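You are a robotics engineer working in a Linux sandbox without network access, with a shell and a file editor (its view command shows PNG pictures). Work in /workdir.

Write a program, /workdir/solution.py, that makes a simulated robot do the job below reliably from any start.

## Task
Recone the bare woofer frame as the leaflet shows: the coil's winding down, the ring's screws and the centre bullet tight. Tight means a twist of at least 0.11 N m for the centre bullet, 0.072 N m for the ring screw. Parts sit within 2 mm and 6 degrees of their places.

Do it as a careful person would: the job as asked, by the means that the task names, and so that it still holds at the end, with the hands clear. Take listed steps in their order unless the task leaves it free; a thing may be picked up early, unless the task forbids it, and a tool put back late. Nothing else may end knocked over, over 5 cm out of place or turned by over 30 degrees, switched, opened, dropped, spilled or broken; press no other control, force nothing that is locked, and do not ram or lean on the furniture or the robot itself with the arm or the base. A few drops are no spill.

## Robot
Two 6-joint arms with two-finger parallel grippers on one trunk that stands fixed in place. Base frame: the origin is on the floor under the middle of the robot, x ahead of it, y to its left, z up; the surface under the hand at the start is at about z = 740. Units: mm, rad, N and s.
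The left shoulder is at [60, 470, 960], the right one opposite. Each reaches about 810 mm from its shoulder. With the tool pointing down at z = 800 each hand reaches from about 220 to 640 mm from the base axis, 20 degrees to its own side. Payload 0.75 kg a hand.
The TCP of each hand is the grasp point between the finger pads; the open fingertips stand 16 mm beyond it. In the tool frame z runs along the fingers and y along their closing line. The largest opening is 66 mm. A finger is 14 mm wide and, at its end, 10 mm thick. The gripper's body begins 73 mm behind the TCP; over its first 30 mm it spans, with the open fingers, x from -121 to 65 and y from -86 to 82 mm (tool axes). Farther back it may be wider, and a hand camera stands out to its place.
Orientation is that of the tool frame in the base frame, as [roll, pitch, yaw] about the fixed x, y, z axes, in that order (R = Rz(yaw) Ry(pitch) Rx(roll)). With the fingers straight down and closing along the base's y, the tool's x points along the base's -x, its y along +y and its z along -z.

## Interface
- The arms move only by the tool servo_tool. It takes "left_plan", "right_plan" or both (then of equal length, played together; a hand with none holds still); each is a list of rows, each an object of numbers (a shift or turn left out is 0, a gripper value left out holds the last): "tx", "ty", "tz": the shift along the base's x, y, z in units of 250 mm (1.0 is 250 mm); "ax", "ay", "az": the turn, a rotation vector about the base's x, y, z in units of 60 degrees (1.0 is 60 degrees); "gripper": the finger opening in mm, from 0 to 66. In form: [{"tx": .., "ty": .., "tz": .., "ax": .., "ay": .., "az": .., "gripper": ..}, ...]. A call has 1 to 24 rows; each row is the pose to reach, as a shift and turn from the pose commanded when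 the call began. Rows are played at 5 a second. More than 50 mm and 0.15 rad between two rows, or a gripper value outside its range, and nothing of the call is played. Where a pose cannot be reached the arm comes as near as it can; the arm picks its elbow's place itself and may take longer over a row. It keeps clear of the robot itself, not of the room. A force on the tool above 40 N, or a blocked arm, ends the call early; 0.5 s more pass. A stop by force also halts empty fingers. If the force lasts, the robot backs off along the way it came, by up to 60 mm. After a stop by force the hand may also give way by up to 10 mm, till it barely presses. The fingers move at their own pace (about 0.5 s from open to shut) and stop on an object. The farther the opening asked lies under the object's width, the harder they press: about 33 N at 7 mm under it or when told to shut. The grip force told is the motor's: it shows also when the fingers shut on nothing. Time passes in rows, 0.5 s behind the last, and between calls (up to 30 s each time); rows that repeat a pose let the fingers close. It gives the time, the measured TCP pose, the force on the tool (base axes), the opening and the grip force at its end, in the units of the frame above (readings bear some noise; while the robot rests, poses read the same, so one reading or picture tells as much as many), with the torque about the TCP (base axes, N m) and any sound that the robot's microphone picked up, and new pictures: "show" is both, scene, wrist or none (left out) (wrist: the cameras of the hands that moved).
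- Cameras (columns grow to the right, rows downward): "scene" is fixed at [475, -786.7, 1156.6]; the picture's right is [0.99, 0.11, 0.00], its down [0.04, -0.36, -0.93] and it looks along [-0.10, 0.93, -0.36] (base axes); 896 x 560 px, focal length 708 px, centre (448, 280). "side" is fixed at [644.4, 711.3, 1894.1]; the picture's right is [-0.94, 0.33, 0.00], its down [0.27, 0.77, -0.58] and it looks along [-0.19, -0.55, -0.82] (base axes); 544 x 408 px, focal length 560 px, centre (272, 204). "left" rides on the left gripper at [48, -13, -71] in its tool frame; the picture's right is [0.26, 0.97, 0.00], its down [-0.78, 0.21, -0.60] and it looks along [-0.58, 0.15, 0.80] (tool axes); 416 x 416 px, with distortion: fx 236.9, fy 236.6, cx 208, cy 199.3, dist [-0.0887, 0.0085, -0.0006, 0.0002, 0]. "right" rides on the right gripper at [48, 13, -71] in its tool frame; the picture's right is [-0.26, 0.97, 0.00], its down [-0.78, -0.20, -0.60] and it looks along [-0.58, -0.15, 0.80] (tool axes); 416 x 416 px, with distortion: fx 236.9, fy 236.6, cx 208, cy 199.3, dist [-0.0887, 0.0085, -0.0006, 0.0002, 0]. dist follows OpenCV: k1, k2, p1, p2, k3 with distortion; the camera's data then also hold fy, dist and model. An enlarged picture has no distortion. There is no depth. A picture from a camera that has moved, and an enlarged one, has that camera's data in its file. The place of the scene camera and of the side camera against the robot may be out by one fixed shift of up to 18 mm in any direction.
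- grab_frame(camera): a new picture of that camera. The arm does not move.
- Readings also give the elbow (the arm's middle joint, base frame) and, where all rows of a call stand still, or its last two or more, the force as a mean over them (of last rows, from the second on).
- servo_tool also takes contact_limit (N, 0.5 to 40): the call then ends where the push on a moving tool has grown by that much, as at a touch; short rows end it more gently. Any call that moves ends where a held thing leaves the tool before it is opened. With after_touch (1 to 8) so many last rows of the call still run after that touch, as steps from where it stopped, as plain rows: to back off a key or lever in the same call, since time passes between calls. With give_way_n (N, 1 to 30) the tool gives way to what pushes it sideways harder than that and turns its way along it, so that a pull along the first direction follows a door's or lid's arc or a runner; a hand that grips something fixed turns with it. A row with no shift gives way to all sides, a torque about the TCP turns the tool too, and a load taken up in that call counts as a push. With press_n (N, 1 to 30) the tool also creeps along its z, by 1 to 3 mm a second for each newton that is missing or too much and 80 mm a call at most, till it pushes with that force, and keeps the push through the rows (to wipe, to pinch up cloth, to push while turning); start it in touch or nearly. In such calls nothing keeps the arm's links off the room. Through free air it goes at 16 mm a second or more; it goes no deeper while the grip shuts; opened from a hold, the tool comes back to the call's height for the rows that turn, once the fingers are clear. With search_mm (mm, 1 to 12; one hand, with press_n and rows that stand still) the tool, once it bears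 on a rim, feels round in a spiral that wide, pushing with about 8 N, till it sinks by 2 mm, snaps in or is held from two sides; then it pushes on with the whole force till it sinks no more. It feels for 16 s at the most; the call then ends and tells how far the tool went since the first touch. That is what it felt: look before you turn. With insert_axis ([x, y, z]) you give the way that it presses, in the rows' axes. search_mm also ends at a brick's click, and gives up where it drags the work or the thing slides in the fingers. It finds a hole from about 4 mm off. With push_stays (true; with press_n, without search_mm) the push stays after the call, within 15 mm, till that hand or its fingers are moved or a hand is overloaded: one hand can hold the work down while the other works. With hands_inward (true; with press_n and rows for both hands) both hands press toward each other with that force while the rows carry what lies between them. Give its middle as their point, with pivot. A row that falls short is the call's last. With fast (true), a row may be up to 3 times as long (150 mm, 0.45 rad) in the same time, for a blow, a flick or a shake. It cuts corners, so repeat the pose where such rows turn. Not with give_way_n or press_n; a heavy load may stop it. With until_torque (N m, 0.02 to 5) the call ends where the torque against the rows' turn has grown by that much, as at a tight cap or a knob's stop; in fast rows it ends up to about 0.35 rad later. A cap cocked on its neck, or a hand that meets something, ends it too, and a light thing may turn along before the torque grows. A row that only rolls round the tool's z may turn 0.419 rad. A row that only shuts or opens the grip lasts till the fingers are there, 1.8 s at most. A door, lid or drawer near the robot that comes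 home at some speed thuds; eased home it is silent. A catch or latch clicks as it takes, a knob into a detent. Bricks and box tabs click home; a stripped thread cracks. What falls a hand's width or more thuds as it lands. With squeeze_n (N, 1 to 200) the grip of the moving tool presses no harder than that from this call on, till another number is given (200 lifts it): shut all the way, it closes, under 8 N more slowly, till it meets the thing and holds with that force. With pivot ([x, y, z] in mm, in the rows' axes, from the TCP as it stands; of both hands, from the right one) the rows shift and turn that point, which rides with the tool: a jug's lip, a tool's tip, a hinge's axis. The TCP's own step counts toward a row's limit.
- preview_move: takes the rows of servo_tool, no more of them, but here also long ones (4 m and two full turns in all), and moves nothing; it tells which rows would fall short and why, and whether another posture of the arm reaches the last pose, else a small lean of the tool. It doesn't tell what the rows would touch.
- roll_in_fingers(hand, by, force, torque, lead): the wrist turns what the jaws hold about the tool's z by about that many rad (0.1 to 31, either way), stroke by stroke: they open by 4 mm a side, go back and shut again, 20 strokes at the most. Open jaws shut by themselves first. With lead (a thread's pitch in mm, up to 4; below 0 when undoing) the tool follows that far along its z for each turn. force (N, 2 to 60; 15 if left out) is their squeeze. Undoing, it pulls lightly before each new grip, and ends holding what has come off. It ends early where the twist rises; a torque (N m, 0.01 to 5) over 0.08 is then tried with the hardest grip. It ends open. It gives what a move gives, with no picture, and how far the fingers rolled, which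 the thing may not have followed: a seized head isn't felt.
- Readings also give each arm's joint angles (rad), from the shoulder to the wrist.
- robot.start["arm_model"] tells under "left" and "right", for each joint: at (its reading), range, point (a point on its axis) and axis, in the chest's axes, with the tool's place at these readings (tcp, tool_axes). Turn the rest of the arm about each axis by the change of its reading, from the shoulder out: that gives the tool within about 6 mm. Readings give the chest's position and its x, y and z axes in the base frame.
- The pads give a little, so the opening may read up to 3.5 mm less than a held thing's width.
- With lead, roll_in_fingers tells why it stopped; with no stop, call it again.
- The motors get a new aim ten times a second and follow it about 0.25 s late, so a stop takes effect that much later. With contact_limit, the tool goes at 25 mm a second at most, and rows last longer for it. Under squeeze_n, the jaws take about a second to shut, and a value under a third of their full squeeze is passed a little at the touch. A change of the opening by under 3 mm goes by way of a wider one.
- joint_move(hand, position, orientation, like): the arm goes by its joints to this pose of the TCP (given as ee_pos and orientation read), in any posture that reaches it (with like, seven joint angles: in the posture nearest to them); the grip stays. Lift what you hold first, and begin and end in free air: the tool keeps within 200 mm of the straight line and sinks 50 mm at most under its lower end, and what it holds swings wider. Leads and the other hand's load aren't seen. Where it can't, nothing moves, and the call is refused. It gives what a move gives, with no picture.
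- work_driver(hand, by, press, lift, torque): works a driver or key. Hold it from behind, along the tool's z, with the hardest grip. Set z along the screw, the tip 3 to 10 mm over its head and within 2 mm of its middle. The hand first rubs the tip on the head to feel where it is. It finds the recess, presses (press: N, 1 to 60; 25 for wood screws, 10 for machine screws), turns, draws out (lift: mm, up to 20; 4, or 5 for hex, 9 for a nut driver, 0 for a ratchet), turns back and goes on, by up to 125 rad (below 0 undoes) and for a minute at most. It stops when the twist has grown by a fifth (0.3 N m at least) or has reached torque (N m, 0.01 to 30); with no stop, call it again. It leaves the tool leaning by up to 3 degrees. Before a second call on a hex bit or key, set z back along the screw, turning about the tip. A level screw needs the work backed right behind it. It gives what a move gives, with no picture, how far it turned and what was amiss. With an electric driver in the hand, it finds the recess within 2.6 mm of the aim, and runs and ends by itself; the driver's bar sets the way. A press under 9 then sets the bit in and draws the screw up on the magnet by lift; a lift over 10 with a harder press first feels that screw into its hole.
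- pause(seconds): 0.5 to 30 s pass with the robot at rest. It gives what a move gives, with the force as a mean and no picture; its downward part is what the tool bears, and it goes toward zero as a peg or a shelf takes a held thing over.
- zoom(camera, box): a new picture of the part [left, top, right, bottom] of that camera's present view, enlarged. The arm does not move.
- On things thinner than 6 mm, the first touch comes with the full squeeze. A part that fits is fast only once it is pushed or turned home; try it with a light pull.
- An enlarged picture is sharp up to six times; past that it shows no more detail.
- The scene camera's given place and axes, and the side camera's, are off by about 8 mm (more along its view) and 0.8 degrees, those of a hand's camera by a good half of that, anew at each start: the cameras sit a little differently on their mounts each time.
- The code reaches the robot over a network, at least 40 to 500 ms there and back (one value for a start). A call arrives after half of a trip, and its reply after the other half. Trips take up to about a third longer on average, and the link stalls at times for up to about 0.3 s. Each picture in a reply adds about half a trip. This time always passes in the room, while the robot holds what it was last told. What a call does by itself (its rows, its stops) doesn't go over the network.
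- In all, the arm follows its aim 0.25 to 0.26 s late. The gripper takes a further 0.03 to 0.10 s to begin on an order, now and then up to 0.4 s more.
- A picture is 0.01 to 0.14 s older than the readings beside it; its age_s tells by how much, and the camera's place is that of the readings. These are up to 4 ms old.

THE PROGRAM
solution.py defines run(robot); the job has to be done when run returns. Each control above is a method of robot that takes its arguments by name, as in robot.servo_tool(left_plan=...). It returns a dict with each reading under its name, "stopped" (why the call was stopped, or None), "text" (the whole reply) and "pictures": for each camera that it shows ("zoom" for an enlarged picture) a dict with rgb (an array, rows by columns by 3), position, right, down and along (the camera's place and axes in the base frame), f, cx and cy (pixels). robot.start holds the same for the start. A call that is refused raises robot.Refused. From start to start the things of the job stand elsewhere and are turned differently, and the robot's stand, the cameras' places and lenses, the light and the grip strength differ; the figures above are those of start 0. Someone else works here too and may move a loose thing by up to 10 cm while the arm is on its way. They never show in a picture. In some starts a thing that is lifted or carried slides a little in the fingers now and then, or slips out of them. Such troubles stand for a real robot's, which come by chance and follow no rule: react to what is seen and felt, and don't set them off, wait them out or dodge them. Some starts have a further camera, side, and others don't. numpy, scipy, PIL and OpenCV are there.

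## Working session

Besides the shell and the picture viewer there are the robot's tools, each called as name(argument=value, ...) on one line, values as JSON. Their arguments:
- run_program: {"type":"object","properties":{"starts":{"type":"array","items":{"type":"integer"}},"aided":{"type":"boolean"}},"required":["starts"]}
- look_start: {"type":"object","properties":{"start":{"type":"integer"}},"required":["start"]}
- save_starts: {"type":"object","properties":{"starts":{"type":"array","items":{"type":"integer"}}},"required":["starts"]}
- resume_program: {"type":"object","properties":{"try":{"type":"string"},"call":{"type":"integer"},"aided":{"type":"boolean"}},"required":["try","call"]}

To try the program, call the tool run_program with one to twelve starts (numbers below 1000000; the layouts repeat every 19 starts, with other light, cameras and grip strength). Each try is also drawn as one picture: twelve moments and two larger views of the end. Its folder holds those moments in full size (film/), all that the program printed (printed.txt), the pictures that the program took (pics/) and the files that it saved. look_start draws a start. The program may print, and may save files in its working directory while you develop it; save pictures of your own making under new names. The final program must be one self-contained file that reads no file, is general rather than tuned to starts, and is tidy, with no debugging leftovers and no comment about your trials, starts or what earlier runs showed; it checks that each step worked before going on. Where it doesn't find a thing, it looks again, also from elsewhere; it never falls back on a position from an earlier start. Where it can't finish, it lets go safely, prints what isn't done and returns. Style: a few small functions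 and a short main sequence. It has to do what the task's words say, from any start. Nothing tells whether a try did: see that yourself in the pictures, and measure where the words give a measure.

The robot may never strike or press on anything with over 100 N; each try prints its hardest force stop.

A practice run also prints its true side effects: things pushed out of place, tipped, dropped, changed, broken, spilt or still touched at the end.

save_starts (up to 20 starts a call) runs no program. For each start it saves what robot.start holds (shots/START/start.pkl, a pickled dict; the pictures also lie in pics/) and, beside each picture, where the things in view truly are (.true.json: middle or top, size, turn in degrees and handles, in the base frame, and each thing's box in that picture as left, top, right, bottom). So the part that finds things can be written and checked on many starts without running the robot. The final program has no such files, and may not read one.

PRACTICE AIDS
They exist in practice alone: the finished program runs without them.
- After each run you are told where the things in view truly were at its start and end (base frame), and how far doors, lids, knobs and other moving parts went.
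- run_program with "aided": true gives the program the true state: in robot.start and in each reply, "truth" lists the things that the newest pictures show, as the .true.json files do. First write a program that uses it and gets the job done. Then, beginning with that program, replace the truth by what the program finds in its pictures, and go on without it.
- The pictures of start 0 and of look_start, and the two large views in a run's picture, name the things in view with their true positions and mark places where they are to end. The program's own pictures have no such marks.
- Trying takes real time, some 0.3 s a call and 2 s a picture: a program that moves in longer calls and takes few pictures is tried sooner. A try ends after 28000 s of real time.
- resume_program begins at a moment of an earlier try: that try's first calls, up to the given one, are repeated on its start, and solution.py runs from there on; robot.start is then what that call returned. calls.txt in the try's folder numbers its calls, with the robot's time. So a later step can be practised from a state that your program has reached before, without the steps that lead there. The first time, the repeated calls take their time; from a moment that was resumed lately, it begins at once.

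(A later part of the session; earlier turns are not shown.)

```bash
cd /workdir && cat src/a_geometry.py src/b_arm.py src/c_parts.py
```

```text
"""Recone the woofer: coil, spider, cone, clamp ring, four screws, centre bullet.

The arms' readings are off by millimetres and degrees, so each arm is first calibrated on the woofer
frame with its hand camera. Parts are located, on the bench and in the fingers, by fitting their outlines.
Lengths are in mm; poses are 4 x 4 matrices in the base frame.
"""
from dataclasses import dataclass
from itertools import combinations

import cv2
import numpy as np
from scipy.optimize import least_squares, linear_sum_assignment
from scipy.spatial.transform import Rotation

BENCH = 740.0
RIM = 805.0
TALLEST = 970.0
UP = np.array([0.0, 0.0, 1.0])
CHANCE = np.random.default_rng(0)
inv, norm = np.linalg.inv, np.linalg.norm


class Trouble(Exception):
    """A step could not be done."""


# ---------------------------------------------------------------- geometry

def turn(vector):
    return cv2.Rodrigues(np.array(vector, float))[0]


def turn_vector(rotation):
    return Rotation.from_matrix(rotation).as_rotvec()


def about_y(angle):
    return turn([0, angle, 0])


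def about_z(angle):
    return turn([0, 0, angle])


def pose(position=(0, 0, 0), rotation=None):
    matrix = np.eye(4)
    matrix[:3, 3] = position
    if rotation is not None:
        matrix[:3, :3] = rotation
    return matrix


def nudged(matrix, step):
    """The pose shifted by step[:3] and turned about its own origin by step[3:], both in the outer axes."""
    return pose(matrix[:3, 3] + step[:3], turn(step[3:]) @ matrix[:3, :3])


def shifted(matrix, shift):
    return pose(matrix[:3, 3] + shift, matrix[:3, :3])


def gap(start, end):
    """The step that nudges one pose onto another."""
    return np.r_[end[:3, 3] - start[:3, 3], turn_vector(end[:3, :3] @ start[:3, :3].T)]


def placed(matrix, points):
    return np.asarray(points, float) @ matrix[:3, :3].T + matrix[:3, 3]


def heading(vector):
    return np.arctan2(vector[1], vector[0])


def level(angle):
    return np.stack([np.cos(angle), np.sin(angle), np.zeros_like(angle)], -1)


def wrapped(angle, period=2 * np.pi):
    return (angle + period / 2) % period - period / 2


def hand_down(yaw, tilt=0.0):
    """Fingers down, leaning by tilt about their closing line so that they point toward yaw."""
    return about_z(yaw) @ about_y(np.pi - tilt)


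# ---------------------------------------------------------------- arms

UPPER_ARM, UPPER_ARM_BEND, FOREARM, HAND = 305.85, 0.196, 300.0, 199.8
REACH = 597.0
JOINT_GIVE = np.array([4.0, 7.5, 5.0, 25.0, 13.0, 0.0]) / 1000  # rad of lag for each N m
LEAD_UP = np.array([1.5, 8.0, 5.0, 2.0, 4.0, 2.0]) / 1000  # lag at which friction lets a joint go
LEAD_DOWN = np.array([1.5, 22.0, 5.0, 2.0, 4.0, 2.0]) / 1000
EASE = np.array([0, -7.0, -1.0, 0, 0, 0]) / 1000  # and at which it is pressed neither way
TIP = np.array([3.3, 0, 16])  # the middle of the fingers' ends
ROW_UNITS = np.repeat([250, np.pi / 3], 3)
DEGREE = np.pi / 180
ERROR_SPREAD = np.r_[np.array([1, 1, 1, 3, 3, 3]) * DEGREE, [4.0] * 3, [0.5 * DEGREE] * 2, [4.0] * 3, [0.5 * DEGREE] * 3]


def forward(q):
    """The tool's pose, seen from the shoulder, at these six joint angles."""
    waist, pitch = about_z(q[0]), q[1] + q[2]
    wrist = waist @ (UPPER_ARM * about_y(q[1] + UPPER_ARM_BEND)[:, 2] + FOREARM * about_y(pitch)[:, 2])
    rotation = waist @ about_y(pitch) @ about_z(q[3]) @ about_y(q[4]) @ about_z(q[5])
    return pose(wrist + HAND * rotation[:, 2], rotation)


def backward(tool):
    """The joint angles, elbow up, for a tool pose seen from the shoulder."""
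    wrist = tool[:3, 3] - HAND * tool[:3, 2]
    span = min(norm(wrist), UPPER_ARM + FOREARM - 1e-3)
    bend = np.arccos((span ** 2 - UPPER_ARM ** 2 - FOREARM ** 2) / (2 * UPPER_ARM * FOREARM))
    upper = np.arctan2(norm(wrist[:2]), wrist[2]) - np.arctan2(FOREARM * np.sin(bend), UPPER_ARM + FOREARM * np.cos(bend))
    rest = (about_z(heading(wrist)) @ about_y(upper + bend)).T @ tool[:3, :3]
    return np.array([heading(wrist), upper - UPPER_ARM_BEND, bend + UPPER_ARM_BEND, heading(rest[:, 2]),
                     np.arccos(np.clip(rest[2, 2], -1, 1)), np.arctan2(rest[2, 1], -rest[2, 0])])


def jacobian(q):
    return np.array([gap(forward(q), forward(q + step)) for step in np.eye(6) * 1e-5]).T / 1e-5


def lead(travel):
    """How far the command must run ahead of joints that are to travel this way."""
    return np.where(travel > 0, LEAD_UP, LEAD_DOWN) * np.clip(travel / 0.004, -1, 1)


def camera_pose(picture):
    axes = np.array([picture["right"], picture["down"], picture["along"]]).T
    return pose(picture["position"], Rotation.from_matrix(axes).as_matrix())


class Arm:
    """One arm. Its poses are true ones: the readings, corrected by the calibrated errors."""

    def __init__(self, robot, name):
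        self.robot, self.name = robot, name
        self.side = 1 if name == "left" else -1
        self.shoulder = np.array(robot.start["arm_model"][name]["point"][1]) + robot.start["chest position"]
        self.error = np.zeros(len(ERROR_SPREAD))
        self.load, self.sightings, self.resting = None, [], False
        self.lens = robot.start["pictures"][name]
        self.note(robot.start)
        self.command = forward(self.q)
        self.mount = inv(shifted(forward(self.q), self.shoulder)) @ camera_pose(self.lens)

    def note(self, reply):
        rotation = Rotation.from_euler("xyz", reply[self.name + "_orientation"]).as_matrix()
        self.q = backward(pose(reply[self.name + "_ee_pos"] - self.shoulder, rotation))
        self.opening, self.angles = reply[self.name + "_gripper_width"], list(reply[self.name + "_joint angles"])
        self.reply, self.force = reply, np.array(reply[self.name + "_wrist_force"])
        moment = reply[self.name + "_moment"] - np.cross(HAND * rotation[:, 2], self.force) / 1000
        self.twist = -moment @ rotation[:, 2]
        self.lag = -JOINT_GIVE * (jacobian(self.q).T @ np.r_[self.force / 1000, moment])
        return reply

    def base(self, error):
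        return pose(self.shoulder + error[6:9], turn([error[9], error[10], 0]))

    def tool(self, q=None, error=None):
        q, error = self.q if q is None else q, self.error if error is None else error
        return self.base(error) @ forward(q + error[:6])

    def eye(self, error=None):
        """The hand camera's pose in the tool frame."""
        return nudged(self.mount, (self.error if error is None else error)[11:])

    def joints(self, tool):
        return backward(inv(self.base(self.error)) @ tool) - self.error[:6]

    def span(self, tool):
        """How far the wrist is from the shoulder at this pose."""
        return norm(tool[:3, 3] - HAND * tool[:3, 2] - self.shoulder - self.error[6:9])

    def awkwardness(self, tool):
        """Small where the arm is at ease in this pose, and infinite where it is out of reach."""
        if not 200 < self.span(tool) < REACH:
            return np.inf
        q = self.joints(tool)
        if abs(q[3]) > 1.6 or not 0.3 < q[4] < 2.1 or abs(q[5]) > 2.85:
            return np.inf
        return 0.03 * abs(q[3]) + 0.015 * abs(q[5]) + 0.3 * max(0, (self.span(tool) - 555) / 30) ** 2

    def play(self, steps, gripper=None, **options):
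        """Plays rows given as steps, in mm and rad, from the present command."""
        rows = [dict(zip(("tx", "ty", "tz", "ax", "ay", "az"), map(float, step / ROW_UNITS))) for step in steps]
        if gripper is not None:
            rows = [dict(row, gripper=float(gripper)) for row in rows]
        reply = self.note(self.robot.servo_tool(**{self.name + "_plan": rows}, **options))
        self.command = nudged(self.command, steps[-1])
        if self.load and self.opening < 0.35 * self.load.shape.width:
            lost, self.load = self.load, None
            raise Trouble(f"the {lost.shape.name} slipped out of the fingers")
        return reply

    def order(self, command, like):
        """Commands a pose outright, as the arm reads it. Only from here to the next stop is the command known exactly."""
        position, angles = command[:3, 3] + self.shoulder, Rotation.from_matrix(command[:3, :3]).as_euler("xyz")
        self.note(self.robot.joint_move(hand=self.name, position=position.tolist(), orientation=angles.tolist(), like=like))
        self.command = command

    def follow(self, path, **options):
        """Plays a path of joint angles, leading each joint so that friction does not bend it."""
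        for first in range(0, len(path), 22):
            part, command = [self.q] + path[first:first + 22], forward(self.q + self.lag)
            steps = [gap(command, forward(b + lead((b - a) * len(path)))) for a, b in zip(part, part[1:])]
            if self.play([steps[0] / 2] + steps + steps[-1:], **options)["stopped"]:
                return False
        return True

    def line(self, goal, pace=25.0, start=None):
        start = self.tool() if start is None else start
        step = gap(start, goal)
        count = int(max(norm(step[:3]) / pace, norm(step[3:]) / 0.09)) + 1
        return [self.joints(nudged(start, step * (i + 1) / count)) for i in range(count)]

    def arc(self, goal, start=None):
        start, end = self.q if start is None else self.joints(start), self.joints(goal)
        poses = [forward(q) for q in np.linspace(start, end, 9)]
        steps = np.array([gap(a, b) for a, b in zip(poses, poses[1:])])
        count = int(8 * max(norm(steps[:, :3], axis=1).max() / 28, norm(steps[:, 3:], axis=1).max() / 0.11)) + 1
        return list(np.linspace(start, end, count + 1)[1:])

    def move(self, goal, pace=25.0, **options):
        return self.follow(self.line(goal, pace), **options)

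    def travel(self, step, joints):
        """How far these joints must turn to make a small step."""
        weights, travel = np.array([1, 1, 0.5, 15, 15, 15]), np.zeros(6)
        effect = jacobian(self.q + self.error[:6])[:, joints]
        travel[joints] = np.linalg.lstsq(effect * weights[:, None], step * weights, rcond=None)[0]
        return travel

    def correct(self, goal, sink, gain=0.5):
        """One step toward a pose, going down by sink. The elbow stays and the shoulder never turns back, for their friction."""
        miss = gap(self.tool(), goal) * [gain, gain, 0, 0.3, 0.3, 0.3] - np.r_[sink * UP, 0, 0, 0]
        travel = self.travel(miss, [0, 1, 3, 4, 5])
        step = jacobian(self.q) @ (travel if sink > 0 and travel[1] > 0 else self.travel(miss, [0, 3, 4, 5]))
        self.play([step / 2, step])

    def glide(self, goal, tolerance=0.5, tries=14):
        """Homes in on a pose from above."""
        for count in range(tries):
            miss = gap(self.tool(), goal)
            if norm(miss[:2]) < tolerance + 0.1 * max(0, count - 6) and miss[2] > -0.6:
                break
            self.correct(goal, -0.5 * miss[2] * (miss[2] < -0.6))
        return gap(self.tool(), goal)

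    def hover(self, goal, tries=4):
        """Homes in on a near pose without the shoulder, and leaves the joints at ease, so that the hand does not creep."""
        for count in range(tries):
            miss, command = gap(self.tool(), goal), forward(self.q + self.lag)
            if norm(miss[:2]) < 0.8 and abs(miss[2]) < 0.5 and abs(self.lag[1] - EASE[1]) < 0.012:
                break
            travel = self.travel(miss, [0, 2, 3, 4, 5])
            led, eased = (gap(command, forward(self.q + travel + EASE + share * lead(travel))) for share in (1 + 0.2 * count, 0))
            self.play([led, led, eased])

    def relax(self):
        """Stops pushing: the command goes to where the arm is."""
        self.follow([self.q])

    def grip(self, opening, **options):
        return self.play([np.zeros(6)] * 2, gripper=opening, **options)


# ---------------------------------------------------------------- the parts

# Edge colours are mixes of red, green and blue that rise where an outline is crossed outward.
BRIGHTER = np.array([1, 1, 1]) / 3
GREENER = np.array([-1, 1, 0.0])
BLUER = np.array([-0.5, -0.5, 1])
NEAR, FAR, ALL = 1, -1, 0

# Tones are greenness, blueness and brightness against the bench's: their middles and their spreads.
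BARE = (0, 0, 0), (0.07, 0.07, 0.7)
BLACK = (-0.16, 0.07, -0.85), (0.12, 0.12, 0.5)
RED = (-1.07, -0.5, -0.3), (0.35, 0.3, 1)
YELLOW = (-0.38, -0.97, -0.5), (0.2, 0.3, 1)
AMBER = (-0.47, -0.68, -0.5), (0.15, 0.22, 0.8)
WOOD = (-0.39, -0.45, -0.05), (0.12, 0.15, 0.5)
STEEL = (-0.14, 0.05, 0), (0.08, 0.07, 0.7)
PAPER = (-0.17, 0, 0.25), (0.08, 0.1, 0.4)


def silhouette(body, eye, spacing):
    """Points round a convex turned body as seen from eye, and the outward normals of the planes of sight there."""
    rims = np.vstack([radius * level(np.linspace(0, 2 * np.pi, 32, endpoint=False)) + z * UP for radius, z in body])
    axes = np.linalg.svd([rims.mean(axis=0) - eye])[2]
    seen = (rims - eye) @ axes.T
    corners = rims[cv2.convexHull(np.float32(seen[:, 1:] / seen[:, :1]), returnPoints=False)[:, 0]]
    sides = np.roll(corners, -1, axis=0) - corners
    ends = np.cumsum(norm(sides @ axes[1:].T, axis=1))
    along = np.interp(np.arange(0, ends[-1], spacing), np.r_[0, ends], np.arange(len(ends) + 1))
    which = along.astype(int)
    points = corners[which] + (along - which)[:, None] * sides[which]
    normals = np.cross(points - eye, sides[which])
    return points, normals * np.sign(normals @ (eye - rims.mean(axis=0)))[:, None]


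@dataclass(eq=False)
class Shape:
    """A turned part, with its origin under its middle. Heights in the woofer count from the frame's foot."""
    name: str
    radius: float
    height: float
    mark: tuple  # its tone, and the height and the two radii at which that shows from above
    circles: list = ()  # edges: radius, z, side that shows, colour, and a middle if off the axis
    bodies: list = ()  # convex bodies whose silhouettes show, the upper first, each as its corners (radius, z)
    holes: tuple = ()  # how many there are on the hole circle, their height and the colour that stands out there
    stands: float = 0  # how high over the bench it waits
    leans: float = 0  # and how far from level
    grip_height: float = 0  # where the fingers end on it
    width: float = 0  # how wide it is there
    entry: float = 0  # the height of its bottom where it first meets the woofer
    seat: float = 0  # where it comes to rest
    drop: float = -3  # how high over that the fingers stop lowering it
    home: float = 0  # and, if it has a thread, where it is tight
    sunk: float = 0  # how much of it the woofer then hides
    turn_height: float = 0  # where in the woofer the fingers end while they turn it
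    torque: float = 0  # the twist that it must hold against, over and above the wrist's friction of about 0.13 N m
    pace: float = 0  # the angle of a row in trying that
    cinch: float = 0  # and the angle by which it is then turned on

    def hull(self):
        rim = self.radius * level(np.linspace(0, 2 * np.pi, 16, endpoint=False))
        return np.vstack([rim, rim + self.height * UP])

    def outline(self, eye, lowest=0):
        """Points on the edges seen from eye, the outward normals of the planes of sight there, and their colours."""
        points, normals, colours = [np.zeros((0, 3))], [np.zeros((0, 3))], []
        for radius, z, side, colour, *middle in self.circles:
            outward = level(np.linspace(0, 2 * np.pi, int(16 + 2 * radius), endpoint=False))
            spots = radius * outward + z * UP + sum(middle)
            across = np.cross(np.cross(UP, outward), eye - spots) * np.sign(eye[2] - z)
            seen = side * np.sum(outward * (eye - spots), axis=1) * (eye[2] - z) >= 0
            points += [spots[seen]]
            normals += [across[seen]]
            colours += [colour] * seen.sum()
        for body in self.bodies:
            spots, across = silhouette(body, eye, self.radius / 8)
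            seen = ((spots - eye) @ normals[-1].T > 0).any(axis=1) | (body is self.bodies[0])
            points += [spots[seen]]
            normals += [across[seen]]
            colours += [GREENER] * seen.sum()
        shown = np.vstack(points)[:, 2] >= lowest
        return np.vstack(points)[shown], np.vstack(normals)[shown], np.array(colours)[shown]


HOLE_CIRCLE = 68.0
HOLES = HOLE_CIRCLE * level(np.pi / 4 * np.arange(8))
INSERTS = HOLES[::2]
FRAME = Shape("frame", 75, 72, (BLACK, 65, 63, 74),
              [(74.7, 65, FAR, BRIGHTER), (74.7, 54, NEAR, BRIGHTER)]
              + [(4.66, 65, ALL, -BRIGHTER, spot) for spot in INSERTS] + [(3.26, 65, ALL, BRIGHTER, spot) for spot in INSERTS],
              holes=(4, 65, -BLUER))
COIL = Shape("coil", 14.5, 40, (AMBER, 39, 11, 15),
             [(12.4, 40, ALL, BRIGHTER)], [[(14.3, 0.5), (14.3, 40)]],
             grip_height=27, width=28.6, entry=26, seat=12, sunk=15)
SPIDER = Shape("spider", 29, 8, (YELLOW, 4, 16, 28),
               [(28.6, 2, FAR, BLUER), (28.7, 0.3, NEAR, BLUER), (18.5, 8, ALL, -BRIGHTER), (15, 8, ALL, BRIGHTER)],
               stands=10, grip_height=3.3, width=37, entry=52, seat=34)
CONE = Shape("cone", 61.5, 28, (BLACK, 20, 28, 60),
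             [(61.2, 22, FAR, BRIGHTER), (61.2, 19.5, NEAR, BRIGHTER), (21, 28, ALL, -BRIGHTER), (18.5, 28, ALL, BRIGHTER)],
             stands=4, leans=0.2, grip_height=17, width=42, entry=52, seat=42, sunk=23)
RING = Shape("ring", 75, 8, (RED, 6, 60, 74),
             [(74.8, 7.6, FAR, GREENER), (74.8, 0, NEAR, GREENER), (58.6, 7.6, NEAR, -GREENER), (58.6, 0, FAR, -GREENER)]
             + [(3.3, 7.6, NEAR, BRIGHTER, spot) for spot in HOLES],
             holes=(8, 7.6, -BRIGHTER), grip_height=1.5, width=16.2, entry=72, seat=65, drop=2.5)
RINGED_FRAME = Shape("frame", 75, 78, (RED, 72, 60, 74), [(radius, z + 65, *rest) for radius, z, *rest in RING.circles],
                     holes=(8, 72.6, -BRIGHTER))
SCREW = Shape("screw", 4.4, 18, (STEEL, 15, 0, 4.5), bodies=[[(4.4, 13.9), (4.4, 17.4), (3.6, 18)], [(2, 0), (2.4, 0.4), (2.4, 14)]],
              grip_height=13, width=8.6, entry=73, seat=64, home=59, sunk=13, turn_height=74, torque=0.03, pace=0.4, cinch=2.4)
BULLET = Shape("bullet", 11.5, 74, (STEEL, 64, 0, 10), bodies=[[(11.5, 0), (11.5, 59), (10, 65), (6.2, 70.5), (2, 74)]],
               grip_height=48, width=23, entry=52, seat=30, home=26, sunk=46, turn_height=77, torque=0.06, pace=0.06, cinch=0.12)


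class Part:
    """A thing of the job, where it was last seen, and how much of it is hidden from below."""

    def __init__(self, shape, at, sunk=0):
        self.shape, self.at, self.sunk = shape, at, sunk

    def middle(self):
        return placed(self.at, self.shape.height / 2 * UP)

    def hull(self):
        return placed(self.at, self.shape.hull())

    def post(self):
        """The upright cylinder (x, y, radius, top) that holds it."""
        return (*self.middle()[:2], norm((self.hull() - self.middle())[:, :2], axis=1).max(), self.hull()[:, 2].max())

    def like_poses(self):
        """Its pose, turned about its axis in the ways that make no difference."""
        count = self.shape.holes[0] if self.shape.holes else 36 if self.at[2, 2] > 0.9 else 2
        return [self.at @ pose(rotation=about_z(2 * np.pi * i / count)) for i in range(count)]
```

```bash
cd /workdir && cat src/d_vision.py src/e_finding.py src/f_planning.py
```

```text
# ---------------------------------------------------------------- seeing

FINGER = np.array([[-2.3, 0, 16.3], [8.8, 0, 16.3], [8.8, 2, 16.3], [-25, 5, -60], [-25, 60, -60], [20, 7.5, -42], [20, 30, -42]])


def finger_points(opening, side):
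    return (FINGER + [0, opening / 2, 0]) * [1, side, 1]


def lens_pixel(arm, point):
    """Where a point shows in the hand camera's own, distorted picture, and how far ahead of it the point lies."""
    seen = placed(inv(arm.tool() @ arm.eye()), point)
    flat = seen[:2] / seen[2]
    square, (k1, k2) = flat @ flat, arm.lens["dist"][:2]
    return flat * (1 + k1 * square + k2 * square ** 2) * arm.lens["f"] + [arm.lens["cx"], arm.lens["cy"]], seen[2]


class View:
    """An enlarged picture from a hand camera, in log colours, with the fingers blanked out."""

    def __init__(self, arm, box):
        picture = arm.robot.zoom(camera=arm.name, box=[float(edge) for edge in box])["pictures"]["zoom"]
        self.arm, self.f, self.middle = arm, picture["f"], np.array([picture["cx"], picture["cy"]]) - 0.5
        self.q = backward(shifted(camera_pose(picture) @ inv(arm.mount), -arm.shoulder))
        self.rgb = picture["rgb"]
        self.colours = np.log(cv2.GaussianBlur(picture["rgb"].astype(np.float32), (0, 0), 0.7) + 10)
        green = self.colours[(abs(self.colours @ GREENER - 0.2) < 0.14) & (self.colours @ BLUER > -0.2)]
        self.bench = np.median(green, axis=0) if len(green) else np.full(3, np.nan)
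        for side in (-1, 1):
            self.blank(placed(arm.tool(self.q), finger_points(arm.opening, side)))

    def blank(self, points):
        cv2.fillConvexPoly(self.colours, cv2.convexHull(self.pixels(points).round().astype(np.int32)), (np.nan,) * 3)

    def camera(self, error=None):
        return self.arm.tool(self.q, error) @ self.arm.eye(error)

    def pixels(self, points, camera=None):
        seen = placed(inv(self.camera() if camera is None else camera), points)
        return seen[..., :2] / np.maximum(seen[..., 2:], 1) * self.f + self.middle

    def shows(self, part):
        pixels = self.pixels(part.hull())
        return (pixels.max(axis=0) > 0).all() and (pixels.min(axis=0) < len(self.rgb)).all()

    def sample(self, pixels):
        x, y = pixels.astype(np.float32).transpose(2, 0, 1)
        return cv2.remap(self.colours, x, y, cv2.INTER_LINEAR, borderValue=(np.nan,) * 3)


def look(arm, point, radius):
    """A view of a ball of this radius round a point, from where the hand is."""
    size = len(arm.lens["rgb"])
    pixel, depth = lens_pixel(arm, point)
    half = np.clip(radius * arm.lens["f"] / depth, size / 12, size / 2)
    pixel = np.clip(pixel, half, size - half)
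    return View(arm, np.r_[pixel - half, pixel + half])


def eyed(arm, part, margin=6):
    return look(arm, part.middle(), np.hypot(part.shape.radius, part.shape.height / 2) + margin)


def agreed(rises, normals):
    """Where, on its line across the outline, each edge lies at the one shift of the picture that suits most of them."""
    middle = (rises.shape[1] - 1) / 2
    shifts = np.mgrid[-middle:middle:41j, -middle:middle:41j].reshape(2, -1)
    places = np.rint(middle + normals @ shifts[:, norm(shifts, axis=0) <= middle]).astype(int)
    votes = np.take_along_axis(np.minimum(rises, 0.3), places, axis=1).sum(axis=0)
    return places[:, votes.argmax()]


class Edges:
    """The edges found in a view within reach (mm) of a part's outline, expected at a pose. On steel, any change of colour counts."""

    def __init__(self, view, part, at, reach):
        self.view, self.camera = view, view.camera()
        camera = inv(at) @ self.camera
        points, normals, colours = part.shape.outline(camera[:3, 3], part.sunk)
        normals = (normals @ camera[:3, :3])[:, :2]
        normals /= norm(normals, axis=1, keepdims=True)
        self.pixel = max(np.median(placed(inv(camera), points)[:, 2]), 20) / view.f
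        self.blur = max(1.0, 0.15 / self.pixel)
        count = int(max(reach / self.pixel / self.blur, 1.5) * 2) + 2
        steps = np.arange(-count, count + 1) * self.blur / 2
        expected = view.pixels(placed(at, points))
        shades = np.exp(view.sample(expected[:, None] + steps[:, None] * normals[:, None]))
        shades /= np.nansum(shades, axis=1, keepdims=True) / np.maximum(np.isfinite(shades).sum(axis=1, keepdims=True), 1)
        visible = np.isfinite(shades[:, count - 3:count + 4]).all(axis=(1, 2))
        changes = np.nan_to_num(shades[:, 3:] + shades[:, 2:-1] - shades[:, 1:-2] - shades[:, :-3])
        rises = likely = np.einsum("nsc,nc->ns", changes, colours)
        if part.shape.mark[0] is STEEL:
            rises = 3 * norm(changes, axis=2)
            likely = rises * (abs(np.arange(rises.shape[1]) - agreed(rises, normals)[:, None]) < 4)
        best = 1 + likely[:, 1:-1].argmax(axis=1)
        before, peak, after = (rises[np.arange(len(best)), best + i] for i in (-1, 0, 1))
        offsets = steps[best] + self.blur * (0.75 + (before - after) / np.minimum(before - 2 * peak + after, -1e-6) / 4)
        good = visible & (peak > 0.12) & (peak >= before) & (peak >= after)
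        self.points, self.normals, self.visible = points[good], normals[good], visible.sum()
        self.found = (expected + offsets[:, None] * normals)[good]

    def misses(self, at, error=None):
        pixels = self.view.pixels(placed(at, self.points), self.camera if error is None else self.view.camera(error))
        return np.sum((pixels - self.found) * self.normals, axis=1) / self.blur


def tamed(misses, scale):
    """Residuals in which strays count for little."""
    return np.sign(misses) * np.sqrt(np.log1p((misses / scale) ** 2))


def refit(part, views, spread, reaches=(4, 2, 1, 0.5), least=0.4):
    """Moves a part, free by spread in its own axes, to suit the views; returns the share of its outline found, or 0."""
    spread, free = np.diag(spread) if np.ndim(spread) == 1 else spread, np.zeros(len(spread))

    def at(free):
        return part.at @ nudged(np.eye(4), free @ spread)

    def misses(free):
        tried = at(free)
        return np.concatenate([free] + [tamed(e.misses(tried), max(0.5, reach / e.pixel / e.blur / 4)) for e in edges])

    views = [view for view in views if view.shows(part)]
    for reach in reaches:
        edges = [Edges(view, part, at(free), reach) for view in views]
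        free = least_squares(misses, free, max_nfev=8, ftol=1e-3).x
    share = sum(np.sum(abs(e.misses(at(free))) < max(1, 0.3 / e.pixel / e.blur)) for e in edges) / max(sum(e.visible for e in edges), 30)
    if share < least:
        return 0.0
    part.at = at(free)
    return share


# ---------------------------------------------------------------- finding

CELL = 1.5
PLAN = np.stack(np.meshgrid(np.arange(200, 700, CELL), np.arange(-560, 500, CELL), [0.0], indexing="ij"), -1)[:, :, 0]


def known_mean(layers):
    count = np.isfinite(layers).sum(axis=0)
    return np.where(count, np.nansum(layers, axis=0) / np.maximum(count, 1), np.nan)


def tone_plan(views, tone, height):
    """How well a plan of the bench, drawn at this height over it, shows a tone in the mean of the views."""
    plans = []
    for view in views:
        tones = (view.colours - view.bench) @ np.array([GREENER, BLUER, BRIGHTER]).T
        likeness = np.exp(-np.sum(((tones - tone[0]) / tone[1]) ** 2, axis=2)).astype(np.float32)
        axes = np.array([[0, CELL, 0], [CELL, 0, 0], PLAN[0, 0] + (BENCH + height) * UP - view.camera()[:3, 3]]).T
        lens = np.array([[view.f, 0, view.middle[0]], [0, view.f, view.middle[1]], [0, 0, 1]])
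        plans.append(cv2.warpPerspective(likeness, lens @ view.camera()[:3, :3].T @ axes, PLAN.shape[1::-1],
                                         flags=cv2.INTER_LINEAR | cv2.WARP_INVERSE_MAP, borderValue=np.nan))
    return known_mean(plans)


def ring_mean(plan, inner, outer):
    """The mean of a plan on a ring round each point, where enough of it is seen."""
    line = np.arange(-int(outer / CELL), int(outer / CELL) + 1) * CELL
    radii = np.hypot(line[:, None], line[None])
    kernel = ((radii >= inner) & (radii <= outer)).astype(np.float32)
    seen, total = (cv2.filter2D(layer.astype(np.float32), -1, kernel, borderType=cv2.BORDER_CONSTANT)
                   for layer in (np.isfinite(plan), np.nan_to_num(plan)))
    return np.where(seen > 0.35 * kernel.sum(), total / np.maximum(seen, 1), np.nan)


def spots(views, shape, height):
    """Places on the bare bench where the shape's mark shows at this height, the likeliest first."""
    tone, _, inner, outer = shape.mark
    plan = tone_plan(views, tone, height)
    score = ring_mean(plan, inner, outer) - 1.5 * np.nan_to_num(ring_mean(plan, outer + 4, outer + 10))
    score = np.nan_to_num(score) * (ring_mean(tone_plan(views, BARE, height), outer + 4, outer + 25) > 0.25)
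    while score.max() > (0.17 if tone is STEEL else 0.08):
        spot = PLAN.reshape(-1, 3)[score.argmax()]
        yield spot
        score[norm(PLAN - spot, axis=2) < outer + 10] = 0


def hole_angle(part, views):
    """How far the part's holes are turned from where its pose has them."""
    count, z, colour = part.shape.holes
    angles = np.radians(np.arange(360))
    points = placed(part.at, (HOLE_CIRCLE + np.arange(-4, 5))[:, None, None] * level(angles) + z * UP)
    shades = np.vstack([view.sample(view.pixels(points)) @ colour for view in views])
    folded = np.nan_to_num(known_mean((shades - np.nanmedian(shades)).reshape(-1, 360 // count)))
    return wrapped(angles[np.argmax(sum(np.roll(folded, shift) for shift in range(-3, 4)))], 2 * np.pi / count)


def settle(part, views, loose=0.0):
    """Fits a part that is only roughly placed; loose frees its height and tilt. Returns the share of its outline found."""
    leans = part.shape.leans + loose
    spread = [4, 4, 30 * leans, leans, leans, 0]
    refit(part, views, spread, (10, 6, 4, 2), least=0.1)
    if part.shape.holes:
        part.at, spread[5] = part.at @ pose(rotation=about_z(hole_angle(part, views))), 0.03
    return refit(part, views, spread, (3, 2, 1, 0.5))


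def find(shape, views, count=1, yaw=0.0, loose=0.0):
    """Up to count parts of this shape. Those of steel are too faint to fit from afar."""
    parts = []
    for spot, _ in zip(spots(views, shape, shape.stands + shape.mark[1]), range(count + 3)):
        part = Part(shape, pose(spot + (BENCH + shape.stands) * UP, about_z(yaw)))
        if len(parts) < count and (shape.mark[0] is STEEL or settle(part, views, loose)):
            parts.append(part)
    return parts


def find_drivers(views):
    """The screwdrivers and the wooden block they stand in, as upright cylinders."""
    wood = np.nan_to_num(tone_plan(views, WOOD, 58))
    score = cv2.blur(wood, (131, 53)) - cv2.blur(wood, (161, 83))
    row, column = np.unravel_index(score.argmax(), score.shape)
    if score.max() < 0.1:
        return []
    across = np.pad(wood[row:row + 50, max(column - 60, 0):column + 60].mean(axis=1), (0, 3))
    x, y, _ = PLAN[row, column] + [CELL * np.argmax(across[:-3] - across[3:]) - 42, 0, 0]
    return [(x, y + 44, 32, 967), (x, y - 43, 20, 938)] + [(x, y + along, 38, 798) for along in np.linspace(-70, 70, 5)]


def find_leaflet(views):
    """The foot of the leaning leaflet, as x over y."""
    paper = cv2.blur(np.nan_to_num(tone_plan(views, PAPER, 0)), (25, 5)) * (PLAN[..., 0] > 570) > 0.45
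    foot = np.where(paper.any(axis=0), PLAN[paper.argmax(axis=0), 0, 0], 900.0)
    return PLAN[0, :, 1], cv2.erode(foot[None], np.ones((1, 33), np.uint8))[0]


# ---------------------------------------------------------------- keeping clear

def box_points(low, high, spacing=20):
    """Points on the faces of a box."""
    axes = [np.linspace(a, b, int((b - a) / spacing) + 2) for a, b in zip(low, high)]
    points = np.stack(np.meshgrid(*axes), -1).reshape(-1, 3)
    return points[((points == low) | (points == high)).any(axis=1)]


HAND_BODY = np.vstack([box_points(*box) for box in (
    ((-47, -86, -108), (37, 86, -73)), ((35, -28, -95), (65, 28, -66)),
    ((-132, -30, -165), (-40, 30, -95)), ((-35, -30, -225), (30, 30, -108)))])
FINGER_BODY = np.vstack([np.linspace([x0, y0, 16], [x1, y1, -52], 9) for x0, x1 in ((-2, -30), (9, 40)) for y0, y1 in ((0, 0), (5, 28))])


def hand_points(arm, tool, opening):
    """Points on the fingers, the hand, what it holds and the forearm's underside."""
    q, finger = arm.joints(tool), FINGER_BODY + [0, opening / 2, 0]
    elbow = arm.shoulder + about_z(q[0]) @ (UPPER_ARM * about_y(q[1] + UPPER_ARM_BEND)[:, 2])
    forearm = np.linspace(placed(tool, [0, 0, -HAND]), elbow, 12)[:, None] + 25 * np.vstack([level(q[0] + np.array([-1.57, 1.57])), -UP])
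    load = [arm.load.hull()] if arm.load else []
    return np.vstack([placed(tool, np.vstack([finger, finger * [1, -1, 1], HAND_BODY, *load])), forearm.reshape(-1, 3)])


class Room:
    """The arms and what stands before them: the woofer, loose parts, fixtures as upright cylinders and the leaflet."""

    def __init__(self, robot):
        self.arms = [Arm(robot, "left"), Arm(robot, "right")]
        self.woofer, self.parts = None, []
        self.wanted = [COIL, SPIDER, CONE, RING, SCREW, SCREW, SCREW, SCREW, BULLET]
        self.fixtures, self.leaflet = [(0, 0, 2000, TALLEST)], ([0], [900])

    def other(self, arm):
        return self.arms[arm is self.arms[0]]

    def posts(self, skip=()):
        return np.array(self.fixtures + [part.post() for part in self.parts + [self.woofer] if part and part not in skip])

    def crowding(self, points, posts, margin=20.0):
        """0 where the points keep the margin from the posts, the robot's stand and the leaflet; 1 or more where they touch."""
        (x, y, z), posts = points.T, posts.T[:, :, None]
        gaps = np.vstack([np.maximum(np.hypot(x - posts[0], y - posts[1]) - posts[2], z - posts[3]),
                          np.maximum(x - 225, z - 850),
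                          np.maximum(0.87 * (np.interp(y, *self.leaflet) + 0.55 * (z - BENCH) - x), z - 1010)])
        return np.sum(np.maximum(1 - gaps.min(axis=1) / margin, 0) ** 3)


def hidden(arm, room, tool, target, posts):
    """0 where the hand's camera has a free sight of a point from this pose; 1 or more where something stands between."""
    beside = posts[norm(posts[:, :2] - target[:2], axis=1) > posts[:, 2]]
    return room.crowding(np.linspace(target, (tool @ arm.eye())[:3, 3], 16)[3:], beside, 10)


def lifted(arm, tool, height):
    """The pose raised to this height, and drawn toward the shoulder as far as the reach needs."""
    tool = shifted(tool, max(0, height - tool[2, 3]) * UP)
    wrist = placed(tool, [0, 0, -HAND]) - arm.shoulder
    return shifted(tool, -level(heading(wrist)) * max(0, norm(wrist[:2]) - np.sqrt((REACH - 18) ** 2 - wrist[2] ** 2)))


def route(arm, room, goal):
    """The legs that lead up, across and down to a pose, no higher than is needed to keep clear."""
    routes, start, posts = [], arm.tool(), room.posts()
    for height in (830, 870, 910, 960, 1010, 1060, 1110):
        first, second = lifted(arm, start, height), lifted(arm, goal, height)
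        legs = [arm.line(first), arm.arc(second, first), arm.line(goal, start=second)]
        crowding = [room.crowding(hand_points(arm, arm.tool(q), arm.opening), posts, 35) for leg in legs for q in leg]
        routes.append((max(crowding) + height / 5000, legs))
        if max(crowding) <= max(crowding[0], crowding[-1]):
            break
    return min(routes, key=lambda option: option[0])[1]


def go(arm, room, goal):
    for _ in range(3):
        if all(abs(leg[-1] - arm.q).max() < 0.02 or arm.follow(leg) for leg in route(arm, room, goal)):
            return
    raise Trouble(f"the {arm.name} arm was stopped on its way: {arm.reply['stopped']}")


def aimed(arm, target, rotation, distance):
    """The tool pose of this rotation whose camera sees target at this distance, just past the fingertips."""
    eye = arm.eye()
    sight = eye[:3, 3] + distance * (eye[:3, 2] + 0.1 * eye[:3, 1])
    return pose(target - rotation @ sight, rotation)


def rest(arm, room):
    """Takes an arm out of the way, to where its camera watches the middle of the bench."""
    if not arm.resting:
        go(arm, room, aimed(arm, np.array([370, 0, RIM]), hand_down(-1.44 * arm.side, 0.28), 577))
        arm.grip(66)
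        arm.resting = True


def travel(arm, room, goal):
    rest(room.other(arm), room)
    arm.resting = False
    go(arm, room, goal)


# ---------------------------------------------------------------- choosing grips

def standoff(tool):
    """Where the hand waits and looks before it goes in."""
    return shifted(tool @ pose([0, 0, -50]), 15 * UP)


def easiest(arm, room, part, grip, posts):
    """Of the part's like poses, the one that suits a grip best, with its cost: 1 or more where the hand touches something."""
    best = np.inf, part.at
    for cost, at in sorted(((arm.awkwardness(at @ grip), at) for at in part.like_poses()), key=lambda option: option[0]):
        tool = at @ grip
        if cost < best[0] and arm.span(standoff(tool)) < REACH:
            passing = [tool] + [lifted(arm, standoff(tool), height) for height in (0, 900, 960, 1020)]
            cost += room.crowding(np.vstack([hand_points(arm, there, part.shape.width + 14) for there in passing]), posts)
            cost += 0.3 * min(hidden(arm, room, standoff(tool), part.middle(), posts), 1)
            best = min(best, (cost, at), key=lambda option: option[0])
    return best


def grips(shape):
    """Tool poses in the part's frame that hold it, each with its tilt."""
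    for tilt in np.radians([0, 8, 16, 24, 32, 40, 50, 60, -15, -30]):
        for side in (-1, 1) if shape is RING else (0,):
            rotation = hand_down(0, tilt)
            spot = np.array([0, side * 66.7, shape.grip_height + 2.5 * abs(np.sin(tilt))])
            yield tilt, pose(rotation=about_z(np.pi / 8)) @ pose(spot - rotation @ TIP, rotation)


def plan(room, parts, places):
    """Pairs the parts with the places. Of the easiest pair, returns the arm, the part, the grip and the place's number."""
    shape, ways = parts[0].shape, [(arm, *grip) for arm in room.arms for grip in grips(parts[0].shape)]
    picks = [[easiest(arm, room, part, grip, room.posts([part])) for arm, _, grip in ways] for part in parts]
    posts = room.posts(parts + [room.woofer])
    sets = [[easiest(arm, room, Part(shape, room.woofer.at @ place), grip, posts)[0] for arm, _, grip in ways] for place in places]
    costs = np.array([[cost for cost, _ in row] for row in picks])[:, None] + sets + [(1.2 if shape is RING else 0.4) * abs(tilt) for _, tilt, _ in ways]
    pairs = zip(*linear_sum_assignment(np.minimum(costs.min(axis=2), 10)))
    row, column = min(pairs, key=lambda pair: costs[pair].min())
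    way = costs[row, column].argmin()
    if costs[row, column, way] > 2:
        raise Trouble(f"no arm can take the {shape.name} to its place")
    parts[row].at = picks[row][way][1]
    return ways[way][0], parts[row], ways[way][2], column
```

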